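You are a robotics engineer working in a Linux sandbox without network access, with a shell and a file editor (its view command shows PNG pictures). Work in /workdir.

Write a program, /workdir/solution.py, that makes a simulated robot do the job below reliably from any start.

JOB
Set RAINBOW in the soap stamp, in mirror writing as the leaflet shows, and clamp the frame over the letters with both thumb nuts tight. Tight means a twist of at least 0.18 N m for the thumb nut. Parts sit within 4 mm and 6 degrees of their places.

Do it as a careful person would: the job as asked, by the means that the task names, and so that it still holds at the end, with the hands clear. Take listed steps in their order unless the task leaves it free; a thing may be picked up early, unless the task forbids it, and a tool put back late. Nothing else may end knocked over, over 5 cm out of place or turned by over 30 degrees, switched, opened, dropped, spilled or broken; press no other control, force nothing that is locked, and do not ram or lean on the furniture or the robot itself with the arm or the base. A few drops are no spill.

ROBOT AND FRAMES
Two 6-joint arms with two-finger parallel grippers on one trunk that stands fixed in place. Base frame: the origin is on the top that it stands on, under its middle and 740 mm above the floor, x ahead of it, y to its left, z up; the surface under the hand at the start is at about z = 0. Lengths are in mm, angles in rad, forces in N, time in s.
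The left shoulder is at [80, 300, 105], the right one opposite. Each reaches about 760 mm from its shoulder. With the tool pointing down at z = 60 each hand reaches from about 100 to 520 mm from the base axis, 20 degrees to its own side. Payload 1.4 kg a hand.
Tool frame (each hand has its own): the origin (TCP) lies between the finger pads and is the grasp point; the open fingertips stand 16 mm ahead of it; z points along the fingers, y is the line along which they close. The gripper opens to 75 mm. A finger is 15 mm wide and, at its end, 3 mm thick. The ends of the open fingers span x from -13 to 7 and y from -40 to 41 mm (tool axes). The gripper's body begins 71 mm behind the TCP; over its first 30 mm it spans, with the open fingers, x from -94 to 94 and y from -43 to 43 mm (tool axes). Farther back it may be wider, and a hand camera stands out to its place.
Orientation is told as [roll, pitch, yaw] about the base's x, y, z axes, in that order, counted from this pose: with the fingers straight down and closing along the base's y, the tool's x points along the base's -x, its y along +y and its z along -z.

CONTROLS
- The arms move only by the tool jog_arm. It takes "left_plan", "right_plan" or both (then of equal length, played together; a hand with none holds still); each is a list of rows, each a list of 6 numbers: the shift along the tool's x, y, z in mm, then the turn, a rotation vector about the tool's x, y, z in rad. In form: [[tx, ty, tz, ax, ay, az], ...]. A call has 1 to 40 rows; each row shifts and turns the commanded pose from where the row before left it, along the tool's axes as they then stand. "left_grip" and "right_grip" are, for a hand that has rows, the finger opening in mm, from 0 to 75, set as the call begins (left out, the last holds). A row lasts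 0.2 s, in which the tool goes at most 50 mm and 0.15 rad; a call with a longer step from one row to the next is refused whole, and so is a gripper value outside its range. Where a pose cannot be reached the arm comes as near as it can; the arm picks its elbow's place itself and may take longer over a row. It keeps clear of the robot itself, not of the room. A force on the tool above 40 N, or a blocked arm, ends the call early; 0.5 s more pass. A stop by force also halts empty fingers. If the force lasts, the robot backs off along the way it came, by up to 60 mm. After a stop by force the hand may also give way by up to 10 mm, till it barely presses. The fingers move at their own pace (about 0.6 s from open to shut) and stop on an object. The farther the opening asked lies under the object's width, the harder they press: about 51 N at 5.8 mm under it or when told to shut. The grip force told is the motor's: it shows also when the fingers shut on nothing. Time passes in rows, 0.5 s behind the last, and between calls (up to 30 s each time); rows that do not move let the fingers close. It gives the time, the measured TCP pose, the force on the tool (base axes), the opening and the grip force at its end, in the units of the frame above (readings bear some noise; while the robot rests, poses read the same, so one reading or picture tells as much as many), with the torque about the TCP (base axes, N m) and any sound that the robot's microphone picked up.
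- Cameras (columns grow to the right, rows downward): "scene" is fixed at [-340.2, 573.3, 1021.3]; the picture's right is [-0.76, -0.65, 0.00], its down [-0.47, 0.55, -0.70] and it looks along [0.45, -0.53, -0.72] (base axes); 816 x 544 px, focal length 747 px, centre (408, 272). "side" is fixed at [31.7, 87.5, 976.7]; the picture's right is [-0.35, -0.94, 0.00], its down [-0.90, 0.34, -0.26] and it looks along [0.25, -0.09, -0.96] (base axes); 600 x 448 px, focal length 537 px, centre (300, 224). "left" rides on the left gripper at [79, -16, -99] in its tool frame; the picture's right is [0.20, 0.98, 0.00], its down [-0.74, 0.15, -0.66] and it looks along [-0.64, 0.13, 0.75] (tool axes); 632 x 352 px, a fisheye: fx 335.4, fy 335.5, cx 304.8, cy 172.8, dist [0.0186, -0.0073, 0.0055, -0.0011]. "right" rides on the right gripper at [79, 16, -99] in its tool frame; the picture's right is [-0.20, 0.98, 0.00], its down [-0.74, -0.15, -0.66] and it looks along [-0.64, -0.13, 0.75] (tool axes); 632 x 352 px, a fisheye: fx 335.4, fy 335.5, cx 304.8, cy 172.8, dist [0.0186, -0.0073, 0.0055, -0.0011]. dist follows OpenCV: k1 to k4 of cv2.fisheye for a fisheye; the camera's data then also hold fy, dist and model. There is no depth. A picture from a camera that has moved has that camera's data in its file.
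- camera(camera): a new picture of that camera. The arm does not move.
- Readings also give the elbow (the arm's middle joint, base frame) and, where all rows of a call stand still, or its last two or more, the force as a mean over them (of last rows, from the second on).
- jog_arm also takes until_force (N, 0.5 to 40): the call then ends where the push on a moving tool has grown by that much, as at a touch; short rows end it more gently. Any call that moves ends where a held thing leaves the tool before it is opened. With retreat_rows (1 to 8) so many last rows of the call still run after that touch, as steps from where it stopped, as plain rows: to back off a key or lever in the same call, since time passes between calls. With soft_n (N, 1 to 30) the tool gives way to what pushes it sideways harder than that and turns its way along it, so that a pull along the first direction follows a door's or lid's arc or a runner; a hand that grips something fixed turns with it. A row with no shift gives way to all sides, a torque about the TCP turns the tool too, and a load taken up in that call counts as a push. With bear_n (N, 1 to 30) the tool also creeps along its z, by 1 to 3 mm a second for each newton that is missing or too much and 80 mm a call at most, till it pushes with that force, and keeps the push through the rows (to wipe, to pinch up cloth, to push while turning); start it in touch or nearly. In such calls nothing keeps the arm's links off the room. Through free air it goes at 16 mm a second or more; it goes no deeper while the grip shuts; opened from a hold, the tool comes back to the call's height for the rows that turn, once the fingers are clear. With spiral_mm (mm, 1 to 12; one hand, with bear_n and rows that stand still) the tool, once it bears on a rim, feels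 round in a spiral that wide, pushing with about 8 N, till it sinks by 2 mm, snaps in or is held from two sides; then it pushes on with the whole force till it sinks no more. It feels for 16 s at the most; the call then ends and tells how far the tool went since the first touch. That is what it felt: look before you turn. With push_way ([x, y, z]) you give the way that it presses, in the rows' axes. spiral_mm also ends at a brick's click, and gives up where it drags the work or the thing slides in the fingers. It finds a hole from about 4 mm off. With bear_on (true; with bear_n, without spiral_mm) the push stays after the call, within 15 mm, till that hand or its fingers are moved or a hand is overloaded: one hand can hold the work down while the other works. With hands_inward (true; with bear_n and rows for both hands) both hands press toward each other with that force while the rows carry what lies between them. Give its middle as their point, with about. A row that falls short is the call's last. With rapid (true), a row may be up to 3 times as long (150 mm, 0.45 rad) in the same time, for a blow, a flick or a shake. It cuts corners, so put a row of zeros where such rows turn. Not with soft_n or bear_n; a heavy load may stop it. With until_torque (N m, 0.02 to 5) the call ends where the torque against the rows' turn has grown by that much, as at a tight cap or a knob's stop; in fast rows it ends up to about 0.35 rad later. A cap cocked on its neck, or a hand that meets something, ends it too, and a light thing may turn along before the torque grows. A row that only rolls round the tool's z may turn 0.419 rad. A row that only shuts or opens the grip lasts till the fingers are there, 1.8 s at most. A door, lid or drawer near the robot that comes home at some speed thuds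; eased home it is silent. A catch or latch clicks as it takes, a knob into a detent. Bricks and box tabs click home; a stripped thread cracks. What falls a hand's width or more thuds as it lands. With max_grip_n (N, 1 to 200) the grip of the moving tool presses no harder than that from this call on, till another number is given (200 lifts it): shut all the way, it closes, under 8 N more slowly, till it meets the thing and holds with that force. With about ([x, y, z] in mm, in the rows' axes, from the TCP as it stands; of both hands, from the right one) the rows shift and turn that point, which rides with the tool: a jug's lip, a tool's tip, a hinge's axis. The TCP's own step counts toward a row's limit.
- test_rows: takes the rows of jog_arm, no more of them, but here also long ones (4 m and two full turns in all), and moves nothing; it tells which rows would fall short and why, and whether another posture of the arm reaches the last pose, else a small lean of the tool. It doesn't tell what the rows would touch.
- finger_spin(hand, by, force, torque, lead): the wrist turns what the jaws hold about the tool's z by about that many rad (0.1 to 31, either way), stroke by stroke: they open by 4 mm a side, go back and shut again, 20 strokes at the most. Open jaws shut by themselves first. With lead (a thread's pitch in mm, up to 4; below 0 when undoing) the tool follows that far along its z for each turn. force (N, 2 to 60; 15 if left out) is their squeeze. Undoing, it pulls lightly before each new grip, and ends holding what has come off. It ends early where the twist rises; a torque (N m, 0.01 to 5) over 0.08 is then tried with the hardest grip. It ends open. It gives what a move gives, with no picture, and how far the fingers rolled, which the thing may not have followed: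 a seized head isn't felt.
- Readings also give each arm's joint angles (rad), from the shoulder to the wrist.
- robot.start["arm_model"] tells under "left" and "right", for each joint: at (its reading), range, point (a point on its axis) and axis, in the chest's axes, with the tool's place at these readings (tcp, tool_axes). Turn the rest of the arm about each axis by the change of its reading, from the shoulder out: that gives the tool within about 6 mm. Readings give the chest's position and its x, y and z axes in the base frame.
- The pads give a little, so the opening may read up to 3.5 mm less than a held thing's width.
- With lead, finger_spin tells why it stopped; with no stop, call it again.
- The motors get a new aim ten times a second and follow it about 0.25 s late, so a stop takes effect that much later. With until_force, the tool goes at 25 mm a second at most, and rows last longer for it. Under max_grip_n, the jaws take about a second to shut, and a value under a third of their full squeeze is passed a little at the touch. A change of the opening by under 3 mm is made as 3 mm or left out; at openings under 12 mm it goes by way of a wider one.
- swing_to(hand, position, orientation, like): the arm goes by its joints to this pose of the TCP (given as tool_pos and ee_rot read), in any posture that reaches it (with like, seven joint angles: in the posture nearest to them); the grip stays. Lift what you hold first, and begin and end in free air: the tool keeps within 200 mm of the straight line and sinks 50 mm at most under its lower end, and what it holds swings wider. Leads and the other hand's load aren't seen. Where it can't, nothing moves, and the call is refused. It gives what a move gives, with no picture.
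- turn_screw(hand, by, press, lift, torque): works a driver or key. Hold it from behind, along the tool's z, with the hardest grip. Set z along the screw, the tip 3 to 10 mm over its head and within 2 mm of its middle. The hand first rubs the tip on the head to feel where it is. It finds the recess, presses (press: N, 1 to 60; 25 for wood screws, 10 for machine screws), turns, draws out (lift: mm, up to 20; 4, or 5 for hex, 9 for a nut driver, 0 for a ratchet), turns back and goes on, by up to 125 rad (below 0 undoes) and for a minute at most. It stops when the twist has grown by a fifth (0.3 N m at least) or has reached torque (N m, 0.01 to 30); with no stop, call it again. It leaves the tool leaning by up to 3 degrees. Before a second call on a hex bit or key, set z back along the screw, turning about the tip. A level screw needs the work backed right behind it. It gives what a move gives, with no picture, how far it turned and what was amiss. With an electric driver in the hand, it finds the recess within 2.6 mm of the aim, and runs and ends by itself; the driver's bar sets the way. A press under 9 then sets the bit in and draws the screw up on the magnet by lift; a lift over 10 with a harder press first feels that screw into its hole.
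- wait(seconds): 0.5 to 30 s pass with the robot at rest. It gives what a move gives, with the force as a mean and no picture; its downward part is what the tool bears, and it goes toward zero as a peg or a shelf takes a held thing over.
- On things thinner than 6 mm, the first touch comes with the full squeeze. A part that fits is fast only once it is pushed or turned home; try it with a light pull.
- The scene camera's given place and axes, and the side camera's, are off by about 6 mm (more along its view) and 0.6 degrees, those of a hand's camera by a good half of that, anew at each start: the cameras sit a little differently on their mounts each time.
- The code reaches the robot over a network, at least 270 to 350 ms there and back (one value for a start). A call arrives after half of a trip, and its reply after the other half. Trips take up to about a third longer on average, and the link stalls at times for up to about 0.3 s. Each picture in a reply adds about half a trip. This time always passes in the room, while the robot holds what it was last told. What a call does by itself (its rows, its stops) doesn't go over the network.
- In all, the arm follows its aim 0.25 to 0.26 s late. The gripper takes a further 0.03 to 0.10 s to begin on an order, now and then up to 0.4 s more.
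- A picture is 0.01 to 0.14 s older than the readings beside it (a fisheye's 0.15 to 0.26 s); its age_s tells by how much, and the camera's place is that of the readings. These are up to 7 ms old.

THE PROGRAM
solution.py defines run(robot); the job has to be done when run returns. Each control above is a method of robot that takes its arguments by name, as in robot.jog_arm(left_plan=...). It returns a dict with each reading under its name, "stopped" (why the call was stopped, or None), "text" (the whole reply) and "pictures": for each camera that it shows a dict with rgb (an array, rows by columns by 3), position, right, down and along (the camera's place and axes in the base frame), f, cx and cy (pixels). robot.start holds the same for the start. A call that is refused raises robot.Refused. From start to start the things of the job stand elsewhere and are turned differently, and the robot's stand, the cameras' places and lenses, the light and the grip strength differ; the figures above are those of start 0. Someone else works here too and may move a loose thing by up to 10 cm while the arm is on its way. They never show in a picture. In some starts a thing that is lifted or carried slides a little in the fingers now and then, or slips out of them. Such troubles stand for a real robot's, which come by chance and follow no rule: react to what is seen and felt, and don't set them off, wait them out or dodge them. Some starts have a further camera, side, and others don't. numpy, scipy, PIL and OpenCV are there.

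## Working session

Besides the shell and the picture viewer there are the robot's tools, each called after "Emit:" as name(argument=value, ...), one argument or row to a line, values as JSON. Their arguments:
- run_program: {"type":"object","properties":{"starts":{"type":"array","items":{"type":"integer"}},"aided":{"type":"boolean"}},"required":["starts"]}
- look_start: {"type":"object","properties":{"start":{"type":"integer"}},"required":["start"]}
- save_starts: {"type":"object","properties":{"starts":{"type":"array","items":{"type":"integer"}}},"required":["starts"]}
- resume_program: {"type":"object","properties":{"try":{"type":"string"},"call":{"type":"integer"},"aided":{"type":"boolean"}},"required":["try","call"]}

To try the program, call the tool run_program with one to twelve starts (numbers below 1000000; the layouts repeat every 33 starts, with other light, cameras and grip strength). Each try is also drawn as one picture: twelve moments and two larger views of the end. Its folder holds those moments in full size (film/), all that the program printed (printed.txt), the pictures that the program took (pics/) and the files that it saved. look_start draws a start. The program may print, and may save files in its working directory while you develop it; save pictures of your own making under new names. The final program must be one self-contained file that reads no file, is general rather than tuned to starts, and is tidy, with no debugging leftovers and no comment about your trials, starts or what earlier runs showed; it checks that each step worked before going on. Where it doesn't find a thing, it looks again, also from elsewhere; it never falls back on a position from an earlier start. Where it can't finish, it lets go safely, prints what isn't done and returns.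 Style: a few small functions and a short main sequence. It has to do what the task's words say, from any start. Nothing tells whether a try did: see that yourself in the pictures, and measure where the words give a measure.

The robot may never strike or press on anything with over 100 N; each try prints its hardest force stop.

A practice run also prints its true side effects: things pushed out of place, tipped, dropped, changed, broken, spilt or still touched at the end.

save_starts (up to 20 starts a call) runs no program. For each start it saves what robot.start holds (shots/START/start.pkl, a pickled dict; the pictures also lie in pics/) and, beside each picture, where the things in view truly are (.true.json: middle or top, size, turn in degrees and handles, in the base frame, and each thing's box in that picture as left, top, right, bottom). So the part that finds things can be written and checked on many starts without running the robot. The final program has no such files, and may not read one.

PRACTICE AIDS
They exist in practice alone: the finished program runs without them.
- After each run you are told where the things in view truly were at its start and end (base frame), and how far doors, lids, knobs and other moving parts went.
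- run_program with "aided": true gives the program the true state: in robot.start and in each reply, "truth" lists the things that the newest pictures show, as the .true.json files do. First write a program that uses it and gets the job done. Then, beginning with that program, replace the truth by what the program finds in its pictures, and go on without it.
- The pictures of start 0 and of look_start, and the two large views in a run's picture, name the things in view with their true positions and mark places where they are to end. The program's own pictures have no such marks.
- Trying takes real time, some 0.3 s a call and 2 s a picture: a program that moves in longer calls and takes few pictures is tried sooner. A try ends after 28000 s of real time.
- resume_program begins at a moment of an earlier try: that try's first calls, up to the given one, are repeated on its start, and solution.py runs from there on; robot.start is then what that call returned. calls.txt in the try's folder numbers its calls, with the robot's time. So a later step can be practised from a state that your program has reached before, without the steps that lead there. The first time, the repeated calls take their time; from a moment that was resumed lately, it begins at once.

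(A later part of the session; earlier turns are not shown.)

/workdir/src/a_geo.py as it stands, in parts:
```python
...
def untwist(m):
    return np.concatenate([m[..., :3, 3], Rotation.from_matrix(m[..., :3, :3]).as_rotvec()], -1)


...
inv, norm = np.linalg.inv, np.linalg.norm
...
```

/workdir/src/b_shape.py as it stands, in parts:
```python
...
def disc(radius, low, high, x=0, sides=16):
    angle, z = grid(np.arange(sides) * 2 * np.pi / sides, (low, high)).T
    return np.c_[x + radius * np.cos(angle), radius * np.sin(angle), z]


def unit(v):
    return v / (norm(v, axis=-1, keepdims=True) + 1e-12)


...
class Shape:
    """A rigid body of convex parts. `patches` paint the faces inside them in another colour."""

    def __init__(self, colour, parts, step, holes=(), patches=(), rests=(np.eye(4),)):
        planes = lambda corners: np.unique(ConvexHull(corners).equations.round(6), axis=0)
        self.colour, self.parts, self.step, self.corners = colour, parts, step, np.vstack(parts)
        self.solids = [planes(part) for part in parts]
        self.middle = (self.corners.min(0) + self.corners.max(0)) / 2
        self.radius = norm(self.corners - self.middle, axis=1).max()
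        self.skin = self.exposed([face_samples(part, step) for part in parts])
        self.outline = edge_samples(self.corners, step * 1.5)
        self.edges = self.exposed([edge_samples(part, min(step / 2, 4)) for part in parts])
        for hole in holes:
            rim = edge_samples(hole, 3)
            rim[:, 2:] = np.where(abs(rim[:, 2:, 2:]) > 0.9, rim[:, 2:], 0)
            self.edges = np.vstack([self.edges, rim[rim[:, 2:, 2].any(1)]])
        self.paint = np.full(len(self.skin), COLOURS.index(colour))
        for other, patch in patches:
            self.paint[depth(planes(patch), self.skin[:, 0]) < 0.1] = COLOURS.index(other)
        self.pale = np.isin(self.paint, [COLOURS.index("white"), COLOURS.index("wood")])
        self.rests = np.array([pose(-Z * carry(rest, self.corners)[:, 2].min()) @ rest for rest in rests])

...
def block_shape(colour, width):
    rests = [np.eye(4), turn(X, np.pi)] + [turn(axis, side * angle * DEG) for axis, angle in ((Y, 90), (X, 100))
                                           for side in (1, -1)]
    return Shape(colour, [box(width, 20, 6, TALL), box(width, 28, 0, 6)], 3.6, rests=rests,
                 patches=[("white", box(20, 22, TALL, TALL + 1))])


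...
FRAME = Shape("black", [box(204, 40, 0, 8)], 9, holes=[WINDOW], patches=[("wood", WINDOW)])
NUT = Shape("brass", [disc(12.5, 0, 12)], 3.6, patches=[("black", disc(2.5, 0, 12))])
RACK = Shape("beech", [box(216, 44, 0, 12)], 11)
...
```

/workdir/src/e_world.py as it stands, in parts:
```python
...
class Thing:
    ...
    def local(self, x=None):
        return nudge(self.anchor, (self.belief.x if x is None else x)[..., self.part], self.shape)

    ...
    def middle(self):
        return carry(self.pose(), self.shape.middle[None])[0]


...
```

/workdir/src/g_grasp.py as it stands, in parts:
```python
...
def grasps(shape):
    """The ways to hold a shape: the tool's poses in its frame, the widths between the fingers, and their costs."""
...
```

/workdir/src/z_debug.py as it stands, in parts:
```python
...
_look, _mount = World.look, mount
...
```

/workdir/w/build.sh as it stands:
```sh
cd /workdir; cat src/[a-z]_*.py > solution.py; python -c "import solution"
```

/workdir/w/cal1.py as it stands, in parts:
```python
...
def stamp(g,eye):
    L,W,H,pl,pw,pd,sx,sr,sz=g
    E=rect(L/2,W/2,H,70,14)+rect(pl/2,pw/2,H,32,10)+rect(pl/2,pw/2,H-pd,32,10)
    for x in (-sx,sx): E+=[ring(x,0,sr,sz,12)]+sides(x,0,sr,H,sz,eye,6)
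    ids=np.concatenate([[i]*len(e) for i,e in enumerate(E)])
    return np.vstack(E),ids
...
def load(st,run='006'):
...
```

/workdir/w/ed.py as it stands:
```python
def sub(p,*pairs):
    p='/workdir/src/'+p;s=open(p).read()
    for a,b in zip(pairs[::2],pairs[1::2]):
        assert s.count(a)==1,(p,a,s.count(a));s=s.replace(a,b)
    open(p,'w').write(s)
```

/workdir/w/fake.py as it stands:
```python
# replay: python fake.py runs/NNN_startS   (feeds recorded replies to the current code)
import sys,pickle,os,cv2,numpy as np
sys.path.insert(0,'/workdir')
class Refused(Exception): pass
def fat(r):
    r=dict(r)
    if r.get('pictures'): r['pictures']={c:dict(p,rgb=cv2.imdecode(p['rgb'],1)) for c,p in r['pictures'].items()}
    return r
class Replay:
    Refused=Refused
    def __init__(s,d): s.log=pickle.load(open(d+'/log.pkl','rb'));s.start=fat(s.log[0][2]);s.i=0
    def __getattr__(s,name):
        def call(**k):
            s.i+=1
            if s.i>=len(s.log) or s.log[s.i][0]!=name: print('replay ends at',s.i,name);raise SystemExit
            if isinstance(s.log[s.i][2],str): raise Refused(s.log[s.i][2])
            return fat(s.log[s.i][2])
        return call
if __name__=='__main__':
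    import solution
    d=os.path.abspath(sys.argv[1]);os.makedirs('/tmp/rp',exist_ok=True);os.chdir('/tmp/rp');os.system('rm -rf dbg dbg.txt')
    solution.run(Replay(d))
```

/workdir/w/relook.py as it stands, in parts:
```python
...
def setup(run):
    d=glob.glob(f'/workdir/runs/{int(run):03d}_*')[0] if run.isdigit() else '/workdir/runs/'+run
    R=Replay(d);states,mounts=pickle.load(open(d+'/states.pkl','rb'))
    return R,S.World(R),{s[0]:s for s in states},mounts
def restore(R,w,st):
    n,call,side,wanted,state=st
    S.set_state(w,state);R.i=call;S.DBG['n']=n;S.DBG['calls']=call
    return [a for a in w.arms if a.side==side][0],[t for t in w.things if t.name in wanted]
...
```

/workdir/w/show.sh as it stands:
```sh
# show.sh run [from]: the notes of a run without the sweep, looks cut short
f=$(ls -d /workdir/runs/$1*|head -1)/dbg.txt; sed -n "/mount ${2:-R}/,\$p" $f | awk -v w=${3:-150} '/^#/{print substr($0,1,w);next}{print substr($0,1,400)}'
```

```bash
cd /workdir; sh w/show.sh 020 "nut 1" 200 | grep -v '^$' | cut -c1-330 | head -120
```

```text
==== mount nut 1 at call 284
plan nut 1 right 37 direct cost=5.8 direct=5.8 least=5.4 tool=[[-0.0, 0.0, -1.0], [0.0, -0.0, 18.0]]
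#0 c286 look r [ 145. -214.   73.] ['nut 1']: rack .43m.56/1/.76/5 nut 1 .88m.76/1/.82/2
   c287 jog_arm: None | 
trouble the right arm was stopped: out of reach
plan nut 1 right 37 direct cost=5.6 direct=5.6 least=5.3 tool=[[-0.0, 0.0, -1.0], [0.0, -0.0, 18.0]]
#1 c291 look r [ 146. -212.   72.] ['nut 1']: rack .42m.57/.99/.86/0 nut 1 .90m.80/1/.80/2
grip nut 1 [-0.02  0.42 -0.48 -0.    0.01  0.  ]
#2 c296 look r [ 215. -230.   88.] ['nut 1', 'stamp', 'frame']: nut 1 .80m.69/.91/.68/9 frame .89m.67/.49/.92/1 rack .47m.56/.92/.77/0
hold nut 1 24.1 [-3.48 -0.25  2.1   0.    0.    0.  ]
T thumb nut [306.0, 121.0, 6.0] yaw 64.0 tilt 0 | thumb nut [218.0, -229.0, 75.0] yaw -114.0 tilt 1 | soap stamp body [216.0, -141.0, 20.0] yaw -90.0 tilt 0 | red soap arch [298.0, -442.0, 27.0] yaw -86.0 tilt 0 | green soap arch [213.0, -458.0, 17.0] yaw -94.0 tilt 0 [ 218.56 -231.07   73.44]
#3 c299 look r [ 212. -228.   67.] ['nut 1', 'stamp', 'frame']: nut 1 .89m.74/.91/.75/3 frame .91m.70/.56/.97/3 rack .44m.54/.87/.77/1
hold nut 1 24.1 [-4.58 -0.54  3.72  0.01 -0.02  0.  ]
T thumb nut [306.0, 121.0, 6.0] yaw 64.0 tilt 0 | thumb nut [213.0, -228.0, 53.0] yaw -114.0 tilt 0 | soap stamp body [216.0, -141.0, 20.0] yaw -90.0 tilt 0 | red soap arch [298.0, -442.0, 27.0] yaw -86.0 tilt 0 | green soap arch [213.0, -458.0, 17.0] yaw -94.0 tilt 0 [ 215.79 -230.52   50.05]
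on stud [-0.03 -0.15  5.18 -0.   -0.    0.  ] [0.8, -2.4, 5.5]
T thumb nut [306.0, 121.0, 6.0] yaw 64.0 tilt 0 | thumb nut [213.0, -227.0, 46.0] yaw -115.0 tilt 0 | soap stamp body [216.0, -141.0, 20.0] yaw -90.0 tilt 0 | red soap arch [298.0, -442.0, 27.0] yaw -86.0 tilt 0 | green soap arch [213.0, -458.0, 17.0] yaw -94.0 tilt 0 [ 215.47 -229.77   42.53]
shaken [ 2.2   1.49  5.27  0.01 -0.01 -0.  ] [1.4, 1.0, 0.4]
T thumb nut [306.0, 121.0, 6.0] yaw 64.0 tilt 0 | thumb nut [212.0, -229.0, 46.0] yaw -115.0 tilt 0 | soap stamp body [216.0, -141.0, 20.0] yaw -90.0 tilt 0 | red soap arch [298.0, -442.0, 27.0] yaw -86.0 tilt 0 | green soap arch [213.0, -458.0, 17.0] yaw -94.0 tilt 0 [ 214.39 -232.23   42.6 ]
T thumb nut [306.0, 121.0, 6.0] yaw 64.0 tilt 0 | thumb nut [111.0, -248.0, 6.0] yaw 50.0 tilt 180 | soap stamp body [216.0, -141.0, 20.0] yaw -90.0 tilt 0 | red soap arch [298.0, -442.0, 27.0] yaw -86.0 tilt 0 | green soap arch [213.0, -458.0, 17.0] yaw -94.0 tilt 0
path 51 [ 0.74 -0.49  2.5   1.09  0.03 -1.91] [ 0.23 -0.5   2.5   1.1   0.03  1.95]
#4 c311 look r [ 216. -230.   81.] ['nut 1', 'stamp']: rack .59m.62/.87/.77/1 nut 1!! .02m.22/.88/.42/12
gripped 4.9 43.9 [ 0.7  -0.25 -0.22 -0.01  0.    0.01]
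   23.743154015487544 [-0.03, 0.07, 0.09] [-2.5, -1.5, 0.1] 5.2 [ 0.29 -0.14  0.24]
   21.761966182331527 [0.01, -0.03, 0.08] [-5.0, -0.6, -0.7] 5.2 [ 2.18 -0.19  0.51]
   18.146799025020922 [0.05, 0.01, 0.06] [3.7, 2.0, 0.9] 5.2 [1.26 0.39 0.07]
   16.819789312836786 [-0.01, 0.0, 0.04] [3.9, -0.1, 1.0] 5.2 [-0.06  0.7  -0.06]
#5 c323 look r [ 216. -228.   50.] ['nut 1', 'stamp']: nut 1!! .02m.21/.83/.38/9
T thumb nut [306.0, 121.0, 6.0] yaw 64.0 tilt 0 | thumb nut [111.0, -248.0, 6.0] yaw 50.0 tilt 180 | soap stamp body [217.0, -141.0, 20.0] yaw -90.0 tilt 0 | red soap arch [298.0, -442.0, 27.0] yaw -86.0 tilt 0 | green soap arch [213.0, -458.0, 17.0] yaw -94.0 tilt 0 [ 0. -0.  6.  0. -0. -0.]
gripped 5.2 7.9 [ 0.01 -1.14  0.9  -0.    0.   -0.  ]
   28.591893942690906 [-0.05, 0.09, 0.13] [-1.9, -1.5, -0.7] 5.2 [-2.16 -1.19  0.8 ]
   20.81555075254203 [0.08, 0.02, 0.1] [-3.6, -1.2, -2.3] 5.2 [ 0.53 -0.22  1.  ]
   16.463966974114676 [-0.02, 0.0, 0.06] [3.2, 2.5, -0.6] 5.2 [ 2.71 -0.09  0.44]
   13.726045465272119 [0.01, 0.05, 0.05] [3.0, -0.4, 0.5] 5.2 [ 0.37 -0.44  0.28]
#6 c337 look r [ 216. -228.   50.] ['nut 1', 'stamp']: nut 1!! .03m.21/.77/.33/13
T thumb nut [306.0, 121.0, 6.0] yaw 64.0 tilt 0 | thumb nut [111.0, -248.0, 6.0] yaw 50.0 tilt 180 | soap stamp body [216.0, -141.0, 20.0] yaw -90.0 tilt 0 | red soap arch [298.0, -442.0, 27.0] yaw -86.0 tilt 0 | green soap arch [213.0, -458.0, 17.0] yaw -94.0 tilt 0 [ 0. -0.  6.  0. -0. -0.]
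gripped 9.8 0.1 [-0.45  0.85  0.3   0.   -0.    0.  ]
   15.665058436140411 [-0.03, 0.16, 0.08] [-2.5, -1.6, -0.4] 5.2 [2.19 0.1  0.16]
   21.699598374773533 [0.1, 0.01, 0.05] [-3.4, -2.4, -0.6] 5.2 [ 2.56 -0.2   0.42]
   14.355611656269641 [0.08, -0.01, 0.08] [3.2, 0.8, -0.5] 5.2 [ 2.23 -0.53  0.19]
   18.283180682170162 [-0.02, -0.02, 0.06] [2.5, 1.3, 0.9] 5.2 [-0.39 -0.66 -0.16]
#7 c352 look r [ 215. -229.   50.] ['nut 1', 'stamp']: nut 1!! .02m.21/.89/.34/8
T thumb nut [306.0, 121.0, 6.0] yaw 64.0 tilt 0 | thumb nut [111.0, -248.0, 6.0] yaw 50.0 tilt 180 | soap stamp body [216.0, -141.0, 20.0] yaw -90.0 tilt 0 | red soap arch [298.0, -442.0, 27.0] yaw -86.0 tilt 0 | green soap arch [213.0, -458.0, 17.0] yaw -94.0 tilt 0 [ 0. -0.  6.  0. -0. -0.]
gripped 5.2 50.6 [ 0.29 -0.51  1.04 -0.   -0.   -0.  ]
   15.407882376797799 [-0.02, 0.15, 0.12] [-1.0, -2.2, -2.2] 5.2 [-1.05  0.08  0.83]
   25.03513128062862 [0.03, 0.01, 0.09] [-3.1, -1.4, -2.0] 5.2 [0.84 0.22 0.86]
   17.527189161293812 [0.07, -0.05, 0.1] [3.8, 3.1, -0.9] 5.2 [ 2.53 -0.43  0.55]
   9.46827536984629 [0.07, 0.03, 0.09] [3.8, 0.5, -0.6] 5.2 [ 1.31 -0.89 -0.07]
#8 c367 look r [ 215. -228.   50.] ['nut 1', 'stamp']: nut 1!! .02m.20/.80/.33/8
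T thumb nut [306.0, 121.0, 6.0] yaw 64.0 tilt 0 | thumb nut [111.0, -248.0, 6.0] yaw 50.0 tilt 180 | soap stamp body [216.0, -141.0, 20.0] yaw -90.0 tilt 0 | red soap arch [298.0, -442.0, 27.0] yaw -86.0 tilt 0 | green soap arch [213.0, -458.0, 17.0] yaw -94.0 tilt 0 [ 0. -0.  6.  0. -0. -0.]
gripped 5.2 8.7 [ 0.55  0.01  0.01  0.    0.   -0.  ]
   20.41892515448285 [-0.04, 0.06, 0.09] [-2.8, -2.4, -0.5] 5.2 [ 0.57 -0.13 -0.01]
   23.006290144892887 [0.12, -0.03, 0.06] [-3.4, -2.4, 0.6] 5.2 [ 1.15 -0.21  0.18]
   19.834999804639875 [0.08, -0.04, 0.08] [2.8, 2.5, 1.0] 5.2 [-0.28 -0.41  0.02]
   11.490537180134597 [-0.02, 0.0, 0.08] [3.8, -1.5, 0.3] 5.2 [ 0.94 -0.93 -0.27]
#9 c381 look r [ 215. -227.   51.] ['nut 1', 'stamp']: nut 1!! .02m.24/.94/.43/7
T thumb nut [306.0, 121.0, 6.0] yaw 64.0 tilt 0 | thumb nut [111.0, -248.0, 6.0] yaw 50.0 tilt 180 | soap stamp body [216.0, -141.0, 20.0] yaw -90.0 tilt 0 | red soap arch [298.0, -442.0, 27.0] yaw -86.0 tilt 0 | green soap arch [213.0, -458.0, 17.0] yaw -94.0 tilt 0 [ 0. -0.  6.  0. -0. -0.]
gripped 10.1 2.3 [-0.28 -2.73  0.96  0.    0.    0.01]
   19.98603396755605 [0.0, 0.07, 0.09] [-3.3, -2.4, 1.7] 5.2 [-1.45 -0.13  0.85]
   12.54379044391985 [0.13, 0.03, 0.11] [-3.1, -0.6, -1.5] 5.2 [1.64 0.67 0.86]
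   9.217996704069087 [0.07, -0.02, 0.1] [3.2, 1.0, -1.2] 5.2 [ 2.21 -0.21  0.62]
   2.8678910278365777 [0.01, 0.05, 0.08] [3.8, -1.4, -0.3] 5.2 [ 2.26 -1.28  0.09]
#10 c396 look r [ 216. -226.   50.] ['nut 1', 'stamp']: nut 1!! .02m.20/.83/.31/7
T thumb nut [306.0, 121.0, 6.0] yaw 64.0 tilt 0 | thumb nut [111.0, -248.0, 6.0] yaw 50.0 tilt 180 | soap stamp body [217.0, -141.0, 20.0] yaw -90.0 tilt 0 | red soap arch [298.0, -442.0, 27.0] yaw -86.0 tilt 0 | green soap arch [213.0, -458.0, 17.0] yaw -94.0 tilt 0 [ 0. -0.  6.  0. -0. -0.]
gripped 5.6 4.1 [ 0.73 -0.93  0.94 -0.    0.   -0.  ]
   21.365984157466823 [0.0, 0.14, 0.08] [-1.6, -2.1, -0.1] 5.2 [-1.02  0.17  0.84]
   20.994190146722556 [0.09, -0.02, 0.11] [-4.3, -2.6, -1.7] 5.2 [1.52 0.28 0.83]
   13.574901727886113 [0.04, 0.02, 0.08] [2.9, 3.0, -1.8] 5.2 [ 2.57 -0.56  0.48]
   15.04579289245389 [-0.05, 0.0, 0.06] [2.8, 1.1, -1.3] 5.2 [ 0.08 -1.26  0.31]
#11 c411 look r [ 215. -228.   51.] ['nut 1', 'stamp']: nut 1!! .02m.20/.95/.34/6
T thumb nut [306.0, 121.0, 6.0] yaw 64.0 tilt 0 | thumb nut [111.0, -248.0, 6.0] yaw 50.0 tilt 180 | soap stamp body [217.0, -141.0, 20.0] yaw -90.0 tilt 0 | red soap arch [298.0, -442.0, 27.0] yaw -86.0 tilt 0 | green soap arch [213.0, -458.0, 17.0] yaw -94.0 tilt 0 [ 0. -0.  6.  0. -0. -0.]
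gripped 5.2 18.0 [ 0.46 -0.54  0.22 -0.01  0.   -0.  ]
   22.86093066055217 [-0.11, 0.08, 0.12] [-2.6, -1.1, 0.1] 5.2 [-1.04  0.19  0.32]
   16.566430131253938 [0.05, -0.01, 0.12] [-3.6, -0.9, 0.2] 5.2 [ 1.42 -0.27  0.36]
   15.95055321673955 [0.03, -0.02, 0.11] [3.1, 0.5, 0.6] 5.2 [ 1.83 -0.37  0.22]
   10.900148063762494 [0.07, -0.01, 0.04] [3.7, -2.1, 0.9] 5.2 [-0.55 -1.27 -0.05]
#12 c426 look r [ 215. -229.   51.] ['nut 1', 'stamp']: nut 1!! .02m.21/.98/.34/4
T thumb nut [306.0, 121.0, 6.0] yaw 64.0 tilt 0 | thumb nut [111.0, -248.0, 6.0] yaw 50.0 tilt 180 | soap stamp body [217.0, -141.0, 20.0] yaw -90.0 tilt 0 | red soap arch [298.0, -442.0, 27.0] yaw -86.0 tilt 0 | green soap arch [213.0, -458.0, 17.0] yaw -94.0 tilt 0 [ 0. -0.  6.  0. -0. -0.]
gripped 8.4 0.0 [-1.61 -1.25 -0.84  0.01  0.01 -0.  ]
   22.059293717672013 [-0.04, 0.11, 0.07] [-2.9, -1.3, 0.8] 5.2 [-0.52 -0.22 -0.54]
   19.517726223420794 [0.06, 0.02, 0.1] [-4.1, -1.0, 0.0] 5.2 [-0.24  0.28  0.04]
   20.113827126466923 [0.03, -0.06, 0.07] [2.9, 2.1, 0.5] 5.2 [ 1.1  -0.02 -0.23]
   15.387456434718949 [-0.06, -0.03, 0.06] [2.2, 0.8, 2.1] 5.2 [ 0.2  -1.   -0.44]
#13 c441 look r [ 215. -228.   51.] ['nut 1', 'stamp']: nut 1!! .02m.21/.82/.40/9
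T thumb nut [306.0, 121.0, 6.0] yaw 64.0 tilt 0 | thumb nut [111.0, -248.0, 6.0] yaw 50.0 tilt 180 | soap stamp body [217.0, -140.0, 20.0] yaw -90.0 tilt 0 | red soap arch [298.0, -442.0, 27.0] yaw -86.0 tilt 0 | green soap arch [213.0, -458.0, 17.0] yaw -94.0 tilt 0 [ 0. -0.  6.  0. -0. -0.]
gripped 5.2 5.4 [-0.67 -2.12  0.81 -0.01  0.01 -0.02]
   19.25027114356581 [-0.02, 0.12, 0.13] [-2.1, -2.4, 0.3] 5.2 [-2.33 -0.12  0.75]
   13.465611757065911 [0.16, 0.0, 0.09] [-4.6, -1.2, 0.1] 5.2 [1.09 1.17 1.01]
   17.93221600066641 [-0.01, -0.07, 0.06] [2.0, 2.3, 0.8] 5.2 [ 2.95 -0.29  0.53]
   3.2393201440650277 [0.04, 0.08, 0.08] [3.5, -0.9, 0.7] 5.2 [ 0.62 -1.3   0.09]
#14 c456 look r [ 215. -228.   50.] ['nut 1', 'stamp']: nut 1!! .02m.17/.98/.25/3
T thumb nut [306.0, 121.0, 6.0] yaw 64.0 tilt 0 | thumb nut [111.0, -248.0, 6.0] yaw 50.0 tilt 180 | soap stamp body [217.0, -141.0, 20.0] yaw -91.0 tilt 0 | red soap arch [298.0, -442.0, 27.0] yaw -86.0 tilt 0 | green soap arch [213.0, -458.0, 17.0] yaw -94.0 tilt 0 [ 0. -0.  6.  0. -0. -0.]
gripped 9.1 0.6 [ 0.17 -1.07  0.22 -0.    0.   -0.  ]
   21.282923173581047 [-0.03, 0.13, 0.07] [-2.5, -1.6, -0.1] 5.2 [-0.62  0.08  0.25]
   22.185566029104127 [0.1, -0.02, 0.06] [-3.1, -1.7, -0.2] 5.2 [1.39 0.09 0.44]
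   10.986451386635787 [0.05, -0.05, 0.09] [3.7, 0.8, 0.9] 5.2 [ 1.47  0.26 -0.01]
   -0.9250131810514262 [-0.02, -0.02, 0.09] [4.8, -0.7, 0.7] 5.2 [ 2.25 -1.11  0.02]
#15 c471 look r [ 216. -226.   51.] ['nut 1', 'stamp']: nut 1!! .02m.19/.98/.36/5
T thumb nut [306.0, 121.0, 6.0] yaw 64.0 tilt 0 | thumb nut [111.0, -248.0, 6.0] yaw 50.0 tilt 180 | soap stamp body [217.0, -141.0, 20.0] yaw -91.0 tilt 0 | red soap arch [298.0, -442.0, 27.0] yaw -86.0 tilt 0 | green soap arch [213.0, -458.0, 17.0] yaw -94.0 tilt 0 [ 0. -0.  6.  0. -0. -0.]
gripped 5.2 37.7 [ 0.03 -1.69 -2.89  0.01  0.   -0.01]
   12.8431028487892 [-0.05, 0.11, 0.07] [-4.1, -1.1, 2.0] 5.2 [ 0.59 -0.72 -1.77]
   14.940089459553375 [0.06, -0.02, 0.06] [-3.7, -2.5, 0.8] 5.2 [ 1.59  0.84 -0.78]
   10.293511256530552 [0.02, -0.06, 0.05] [3.6, 1.1, 0.1] 5.2 [ 3.1   0.81 -0.81]
   6.943221968404467 [-0.01, 0.03, 0.05] [4.0, -0.3, 2.3] 5.2 [ 1.13 -1.52 -1.06]
#16 c486 look r [ 215. -228.   51.] ['nut 1', 'stamp']: nut 1!! .02m.20/.91/.35/6
T thumb nut [306.0, 121.0, 6.0] yaw 64.0 tilt 0 | thumb nut [111.0, -248.0, 6.0] yaw 50.0 tilt 180 | soap stamp body [216.0, -140.0, 20.0] yaw -90.0 tilt 0 | red soap arch [298.0, -442.0, 27.0] yaw -86.0 tilt 0 | green soap arch [213.0, -458.0, 17.0] yaw -94.0 tilt 0 [ 0. -0.  6.  0. -0. -0.]
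#17 c491 look r [ 214. -229.   99.] ['nut 1', 'stamp']: rack .58m.61/.85/.77/3 nut 1!! .02m.20/1/.37/11
#18 c493 look r [ 215. -228.  114.] ['nut 1']: stamp!! .29m.23/.11/.57/3 rack .31m.40/.66/.67/0 nut 1!! .02m.19/.97/.47/1
#19 c495 look r [ 215. -229.  116.] ['nut 1']: rack .47m.49/.51/.90/3 nut 1!! .03m.20/.85/.38/5
#20 c497 look r [ 215. -228.  116.] ['nut 1']: rack .48m.45/.36/.91/0 nut 1!! .02m.22/1/.47/3
after False [-0.  0.  0. -0.  0. -0.]
#21 c499 look r [ 214. -228.  114.] ['nut 1']: stamp!! .13m.17/.12/.51/2 rack .31m.40/.65/.68/2
#22 c501 look r [ 214. -228.  116.] ['nut 1']: rack .46m.44/.36/.91/0 ?nut 1[111,-249].76 nut 1 .81m.74/1/.95/5
trouble no way to take nut 1
trouble no way to take nut 1
trouble no way to take nut 1
```

```bash
cd /workdir; cat w/relook.py; ls runs/020_start0/dbg | head -5; python - <<'EOF'
import cv2,pickle,numpy as np
log=pickle.load(open('/workdir/runs/020_start0/log.pkl','rb'))
ims=[]
for n,c,(x,y) in ((1,291,(280,130)),(3,299,(280,190))):
    raw=cv2.imdecode(log[c][2]['pictures']['right']['rgb'],1)[...,::-1]
    ov=cv2.imread(f'/workdir/runs/020_start0/dbg/{n:03d}_right.jpg')
    w,h=80,60
    ims.append(np.hstack([cv2.resize(raw[y-h:y+h,x-w:x+w],None,fx=4,fy=4,interpolation=cv2.INTER_CUBIC),cv2.resize(ov[2*(y-h):2*(y+h),2*(x-w):2*(x+w)],None,fx=2,fy=2)]))
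cv2.imwrite('/tmp/a.png',np.vstack(ims))
EOF
```

```text
# relook.py run n1 n2 ...  : redo single looks with the current code from the recorded state
import sys,pickle,os,glob
sys.path.insert(0,'/workdir')
from fake import *
import solution as S
def setup(run):
    d=glob.glob(f'/workdir/runs/{int(run):03d}_*')[0] if run.isdigit() else '/workdir/runs/'+run
    R=Replay(d);states,mounts=pickle.load(open(d+'/states.pkl','rb'))
    return R,S.World(R),{s[0]:s for s in states},mounts
def restore(R,w,st):
    n,call,side,wanted,state=st
    S.set_state(w,state);R.i=call;S.DBG['n']=n;S.DBG['calls']=call
    return [a for a in w.arms if a.side==side][0],[t for t in w.things if t.name in wanted]
if __name__=='__main__':
    R,w,states,_=setup(sys.argv[1]);os.makedirs('/tmp/rl',exist_ok=True);os.chdir('/tmp/rl');os.system('rm -rf dbg dbg.txt')
    S.dprint=lambda *a:print(' '.join(map(str,a))[:260])
    for n in sys.argv[2:]:
        arm,wanted=restore(R,w,states[int(n)])
        v=S._look(w,arm,*wanted)
        for t in wanted:
            if t.holder is arm: print('   hold',S.untwist(t.local()@S.grasps(t.shape)[0][t.grasp]))
            elif t.holder: print('   in stamp',S.untwist(t.local()))
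            else: print('  ',S.show(t))
000_right.jpg
001_right.jpg
002_right.jpg
003_right.jpg
004_right.jpg
```

View /tmp/a.png

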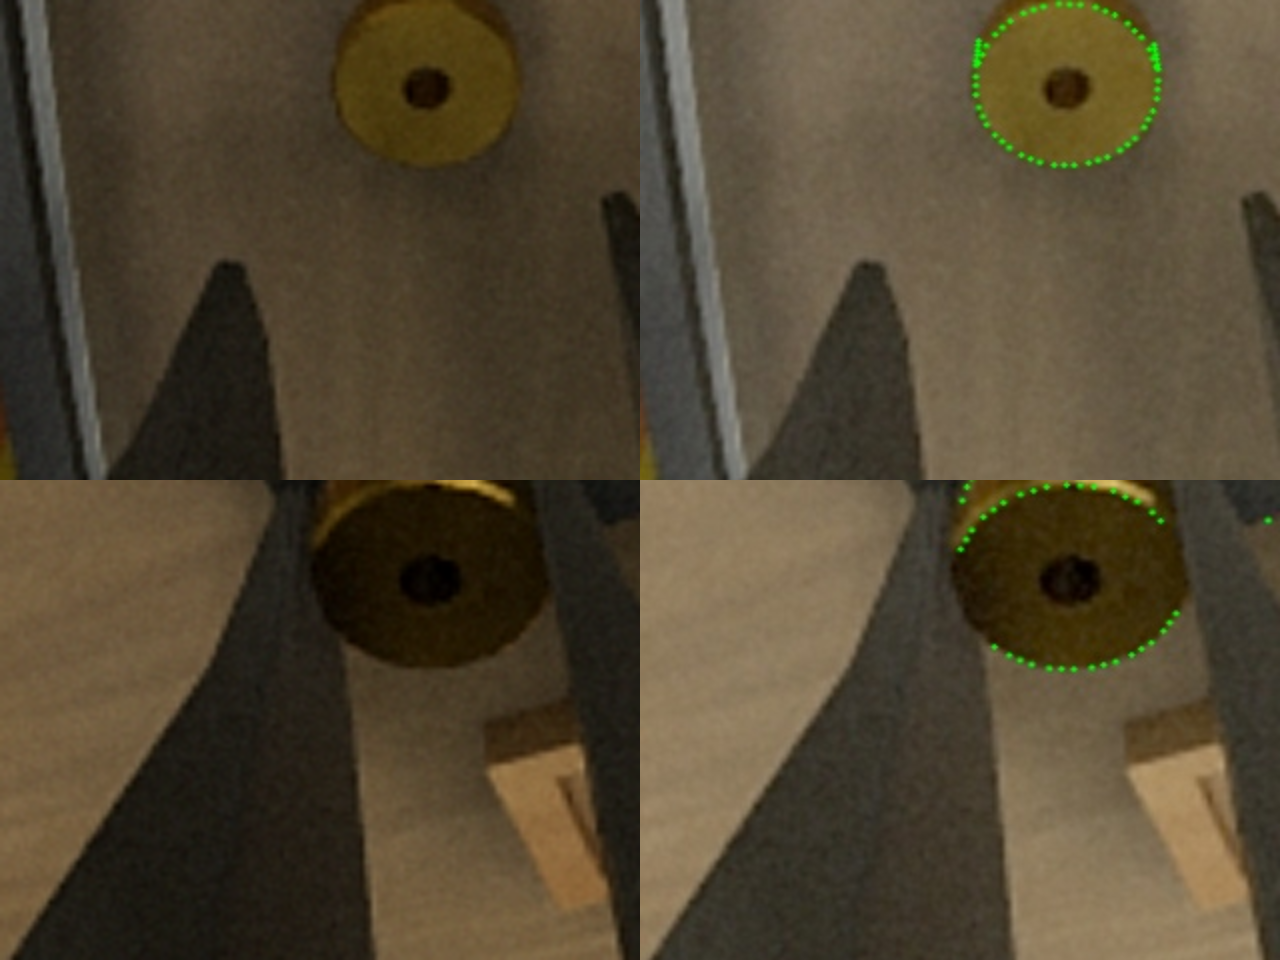

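```bash
cd /workdir; python - <<'EOF'
import cv2,pickle,numpy as np
ims=[]
for run,c,(x,y) in (('020',291,(300,80)),('020',299,(300,130)),('019',306,(290,130)),('019',315,(300,80))):
    log=pickle.load(open(f'/workdir/runs/{run}_start0/log.pkl','rb'))
    raw=cv2.imdecode(log[c][2]['pictures']['right']['rgb'],1)[...,::-1]
    raw=(255*(raw/255)**.6).astype(np.uint8)
    w,h=60,55
    ims.append(cv2.resize(raw[y-h:y+h,x-w:x+w],None,fx=4,fy=4,interpolation=cv2.INTER_CUBIC))
cv2.imwrite('/tmp/a.png',np.vstack([np.hstack(ims[:2]),np.hstack(ims[2:])]))
EOF
```

```text
(no output)
```

View /tmp/a.png

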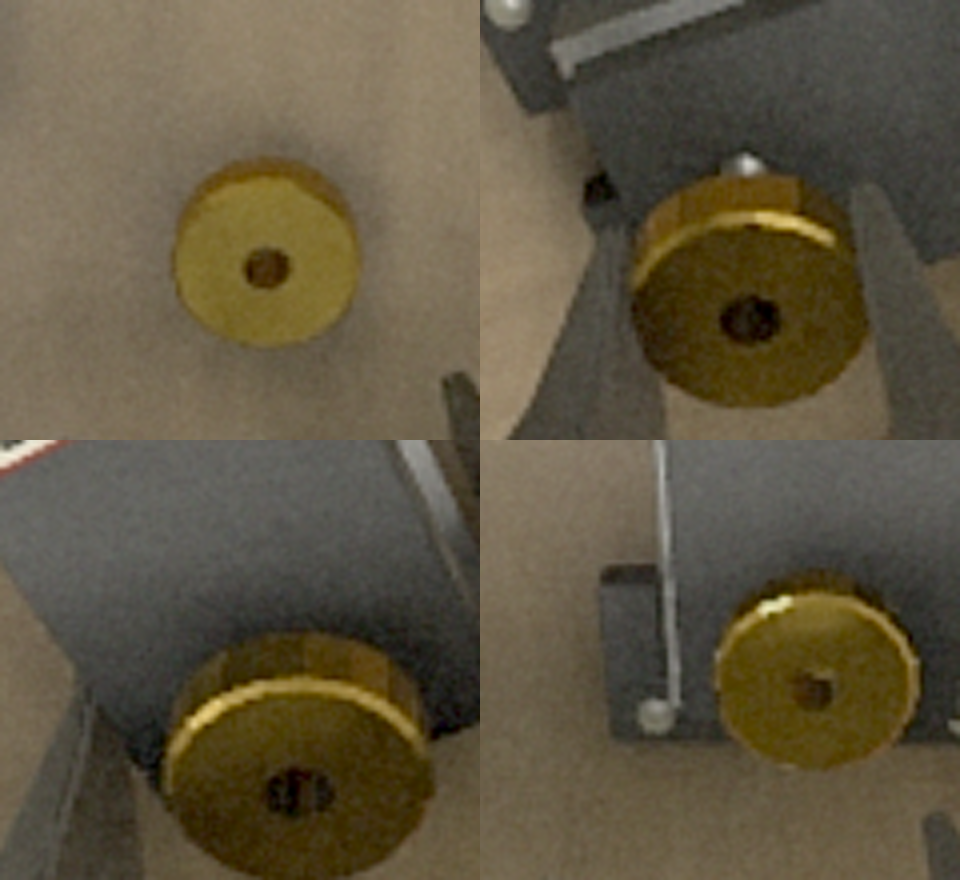

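```bash
cd /workdir/w; sh build.sh; cat > t9.py <<'EOF'
# errors of held things against truth, in the stamp's frame, from redone looks
from relook import *
np.set_printoptions(precision=1,suppress=True,sign=' ',floatmode='fixed')
NAME=dict(R='red l',A='orange',I='yellow l',N='green l',B='teal',O='blue',W='purple',frame='clamp');NAME['nut 1']=NAME['nut 2']='thumb'
def true_of(tr,t):
    c=[x for x in tr if x['name'].startswith(NAME.get(t.name,'soap stamp'))]
    return min(c,key=lambda x:S.norm(np.array(x['centre'])-t.middle())) if c else None
R,w,states,_=setup(sys.argv[1]);os.makedirs('/tmp/rl',exist_ok=True);os.chdir('/tmp/rl');S.dprint=lambda *a:None;S._save=lambda *a:None
for n,st in states.items():
    if not st[3]: continue
    arm,wanted=restore(R,w,st)
    if not arm.held: continue
    v=S._look(w,arm,*wanted);tr=R.log[R.i][2].get('truth');t=arm.held
    a,b=true_of(tr,t),true_of(tr,w.stamp)
    if not a or not b: continue
    e=t.middle()-a['centre'];es=w.stamp.middle()-b['centre'];ray=S.unit(t.middle()-v.place(w.belief.x)[:3,3])
    print(n,t.name,arm.side[0],'seen' if t in v.seen else 'NOT ','S' if w.stamp in v.seen else '-','err',e,'stamp',es,'rel',e-es,'ray %.1f'%((e-es)@ray),'hold',S.untwist(t.local()@S.grasps(t.shape)[0][t.grasp])[:3])
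EOF
OMP_NUM_THREADS=1 python t9.py 19
```

```text
25 R r seen S err [ 1.3 -1.9 -0.2] stamp [ 0.0 -1.4  0.4] rel [ 1.2 -0.5 -0.6] ray 1.4 hold [ 0.2 -0.0  0.9]
26 R r seen S err [ 1.6 -1.7 -1.4] stamp [-0.2 -1.6  0.4] rel [ 1.8 -0.1 -1.9] ray 2.6 hold [-0.6 -0.3  2.3]
29 A r seen S err [ 0.6  0.6 -1.1] stamp [ 0.5 -1.5  0.5] rel [ 0.1  2.1 -1.6] ray 2.4 hold [ 0.6 -0.0 -2.6]
30 A r seen S err [ 0.3  0.2 -1.2] stamp [ 0.5 -1.6  0.5] rel [-0.2  1.8 -1.6] ray 2.2 hold [ 1.0  0.1 -3.2]
33 I r seen S err [ 0.4 -0.3 -0.3] stamp [ 0.8 -1.1  0.4] rel [-0.4  0.7 -0.8] ray 0.9 hold [-1.1  0.1 -0.7]
34 I r seen S err [ 0.4 -0.6  0.7] stamp [ 0.8 -1.3  0.5] rel [-0.4  0.8  0.3] ray 0.1 hold [-0.8  0.2 -1.1]
39 N r seen S err [ 0.7  0.1 -0.7] stamp [ 0.4 -1.0  0.5] rel [ 0.4  1.2 -1.2] ray 1.7 hold [-0.5  0.0 -2.2]
40 N r seen S err [ 0.2  0.4 -1.4] stamp [ 0.3 -1.3  0.5] rel [-0.1  1.8 -1.9] ray 2.4 hold [-0.9  0.1 -1.3]
43 B r seen S err [ 0.7  0.5 -1.0] stamp [ 0.2 -1.0  0.6] rel [ 0.5  1.6 -1.6] ray 2.2 hold [ 0.5 -0.1 -1.6]
44 B r seen S err [ 0.6  0.5 -0.4] stamp [ 0.3 -1.0  0.6] rel [ 0.3  1.5 -0.9] ray 1.6 hold [ 0.8  0.0 -2.2]
47 B r seen S err [ 0.2  2.2 -0.8] stamp [-0.5 -0.7  0.6] rel [ 0.7  2.9 -1.4] ray 2.9 hold [-1.0 -0.1 -3.4]
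48 B r seen S err [-0.3  0.7  0.2] stamp [-0.3 -1.0  0.6] rel [ 0.0  1.7 -0.4] ray 1.2 hold [ 0.1  0.1 -5.1]
51 O r seen S err [-0.1  0.0 -0.1] stamp [-0.5 -0.6  0.6] rel [ 0.4  0.6 -0.7] ray 1.0 hold [-0.6  0.1 -0.0]
52 O r seen S err [-0.6  0.6  0.1] stamp [-0.5 -0.6  0.6] rel [-0.1  1.3 -0.5] ray 1.1 hold [-0.4  0.1 -0.3]
55 W r seen S err [-0.4 -1.6 -0.6] stamp [-0.7 -0.6  0.7] rel [ 0.4 -1.0 -1.3] ray 0.9 hold [-2.1 -0.1 -1.0]
56 W r seen S err [-0.1 -1.1 -0.6] stamp [-1.1 -0.1  0.7] rel [ 1.0 -1.1 -1.3] ray 1.1 hold [-2.1 -0.1 -1.0]
61 frame r seen - err [-0.9 -1.3  3.0] stamp [-0.6 -0.7  0.6] rel [-0.2 -0.5  2.4] ray -2.2 hold [-0.2  0.2  0.4]
62 frame r seen - err [-0.1 -1.6  1.4] stamp [-0.6 -0.8  0.6] rel [ 0.5 -0.8  0.8] ray -0.9 hold [-0.4  0.0  1.8]
63 frame r seen - err [-1.0 -1.4  1.2] stamp [-0.6 -0.8  0.6] rel [-0.3 -0.6  0.6] ray -0.9 hold [-0.7 -0.0  1.9]
67 nut 1 r seen - err [ 0.6 -2.1 -0.5] stamp [-0.6 -1.2  0.5] rel [ 1.1 -1.0 -1.0] ray 1.6 hold [-2.8 -0.2  0.6]
68 nut 1 r seen - err [ 1.2 -1.4 -1.7] stamp [-0.6 -0.9  0.5] rel [ 1.8 -0.5 -2.2] ray 2.9 hold [-3.8 -0.3  1.9]
```

```bash
cd /workdir/w; python - <<'EOF'
from ed import sub
sub('b_shape.py','holes=(), patches=(), rests=(np.eye(4),)):','holes=(), patches=(), rests=(np.eye(4),), rounding=0.0):',
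"""        for hole in holes:
""","""        self.edges[:, 0] -= rounding * unit(self.edges[:, 2] + self.edges[:, 3])
        for hole in holes:
""",
"3.6, rests=rests,","3.6, rests=rests, rounding=0.2,",
"""NUT = Shape("brass", [disc(12.5, 0, 12)], 3.6,""","""NUT = Shape("brass", [disc(12.5, 0, 12)], 3.6, rounding=0.5,""")
EOF
sh build.sh; OMP_NUM_THREADS=1 python t9.py 19 | cut -d' ' -f1-3,10- | sed 's/.*rel/rel/' | awk '{printf "%s\n",$0}' | paste - - ;  OMP_NUM_THREADS=1 python relook.py 20 2 3
```

```text
rel [-0.2 -0.4  2.0] ray -1.5 hold [-0.5 -0.2 -1.8]	rel [ 1.0 -0.0 -1.0] ray 1.5 hold [ 0.0 -0.2  1.3]
rel [-0.1  1.6 -1.0] ray 1.6 hold [ 1.1 -0.0 -3.2]	rel [-0.5  1.2 -0.8] ray 1.1 hold [ 1.7  0.2 -4.1]
rel [-0.6  0.3 -0.3] ray 0.2 hold [-0.6  0.1 -1.2]	rel [-0.6  0.2  0.9] ray -0.7 hold [-0.2  0.3 -1.8]
rel [ 0.2  0.7 -0.8] ray 1.0 hold [-0.1  0.1 -2.8]	rel [-0.3  1.5 -1.2] ray 1.7 hold [-0.3  0.1 -2.1]
rel [ 0.2  1.1 -1.0] ray 1.5 hold [ 0.9 -0.0 -2.1]	rel [ 0.0  0.9 -0.2] ray 0.7 hold [ 1.4  0.2 -3.0]
rel [ 0.7  2.8 -1.5] ray 2.9 hold [-0.9 -0.1 -3.4]	rel [ 0.0  1.5 -0.5] ray 1.2 hold [ 0.2  0.1 -5.0]
rel [ 0.1  0.1 -0.0] ray 0.1 hold [-0.0  0.2 -0.7]	rel [-0.3  0.7  0.1] ray 0.2 hold [ 0.1  0.2 -0.9]
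rel [ 0.3 -1.2 -0.8] ray 0.3 hold [-1.7 -0.3 -1.4]	rel [ 0.9 -1.3 -0.8] ray 0.6 hold [-1.8 -0.1 -1.4]
rel [-0.2 -0.5  2.4] ray -2.2 hold [-0.2  0.2  0.4]	rel [ 0.5 -0.8  0.8] ray -0.9 hold [-0.4  0.0  1.8]
rel [-0.3 -0.6  0.6] ray -0.9 hold [-0.7 -0.0  1.9]	rel [-0.7 -0.4 -0.2] ray -0.1 hold [-0.7 -0.0 -0.2]
rel [ 0.6 -0.1 -0.9] ray 1.1 hold [-2.8 -0.2  0.6]	Traceback (most recent call last):
  File "/workdir/w/relook.py", line 15, in <module>
    R,w,states,_=setup(sys.argv[1]);os.makedirs('/tmp/rl',exist_ok=True);os.chdir('/tmp/rl');os.system('rm -rf dbg dbg.txt')
                 ~~~~~^^^^^^^^^^^^^
  File "/workdir/w/relook.py", line 8, in setup
    R=Replay(d);states,mounts=pickle.load(open(d+'/states.pkl','rb'))
  File "/workdir/w/fake.py", line 11, in __init__
    def __init__(s,d): s.log=pickle.load(open(d+'/log.pkl','rb'));s.start=fat(s.log[0][2]);s.i=0
                                                                          ~~~^^^^^^^^^^^^^
  File "/workdir/w/fake.py", line 7, in fat
    if r.get('pictures'): r['pictures']={c:dict(p,rgb=cv2.imdecode(p['rgb'],1)) for c,p in r['pictures'].items()}
                                                                   ~^^^^^^^
KeyError: 'rgb'
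```

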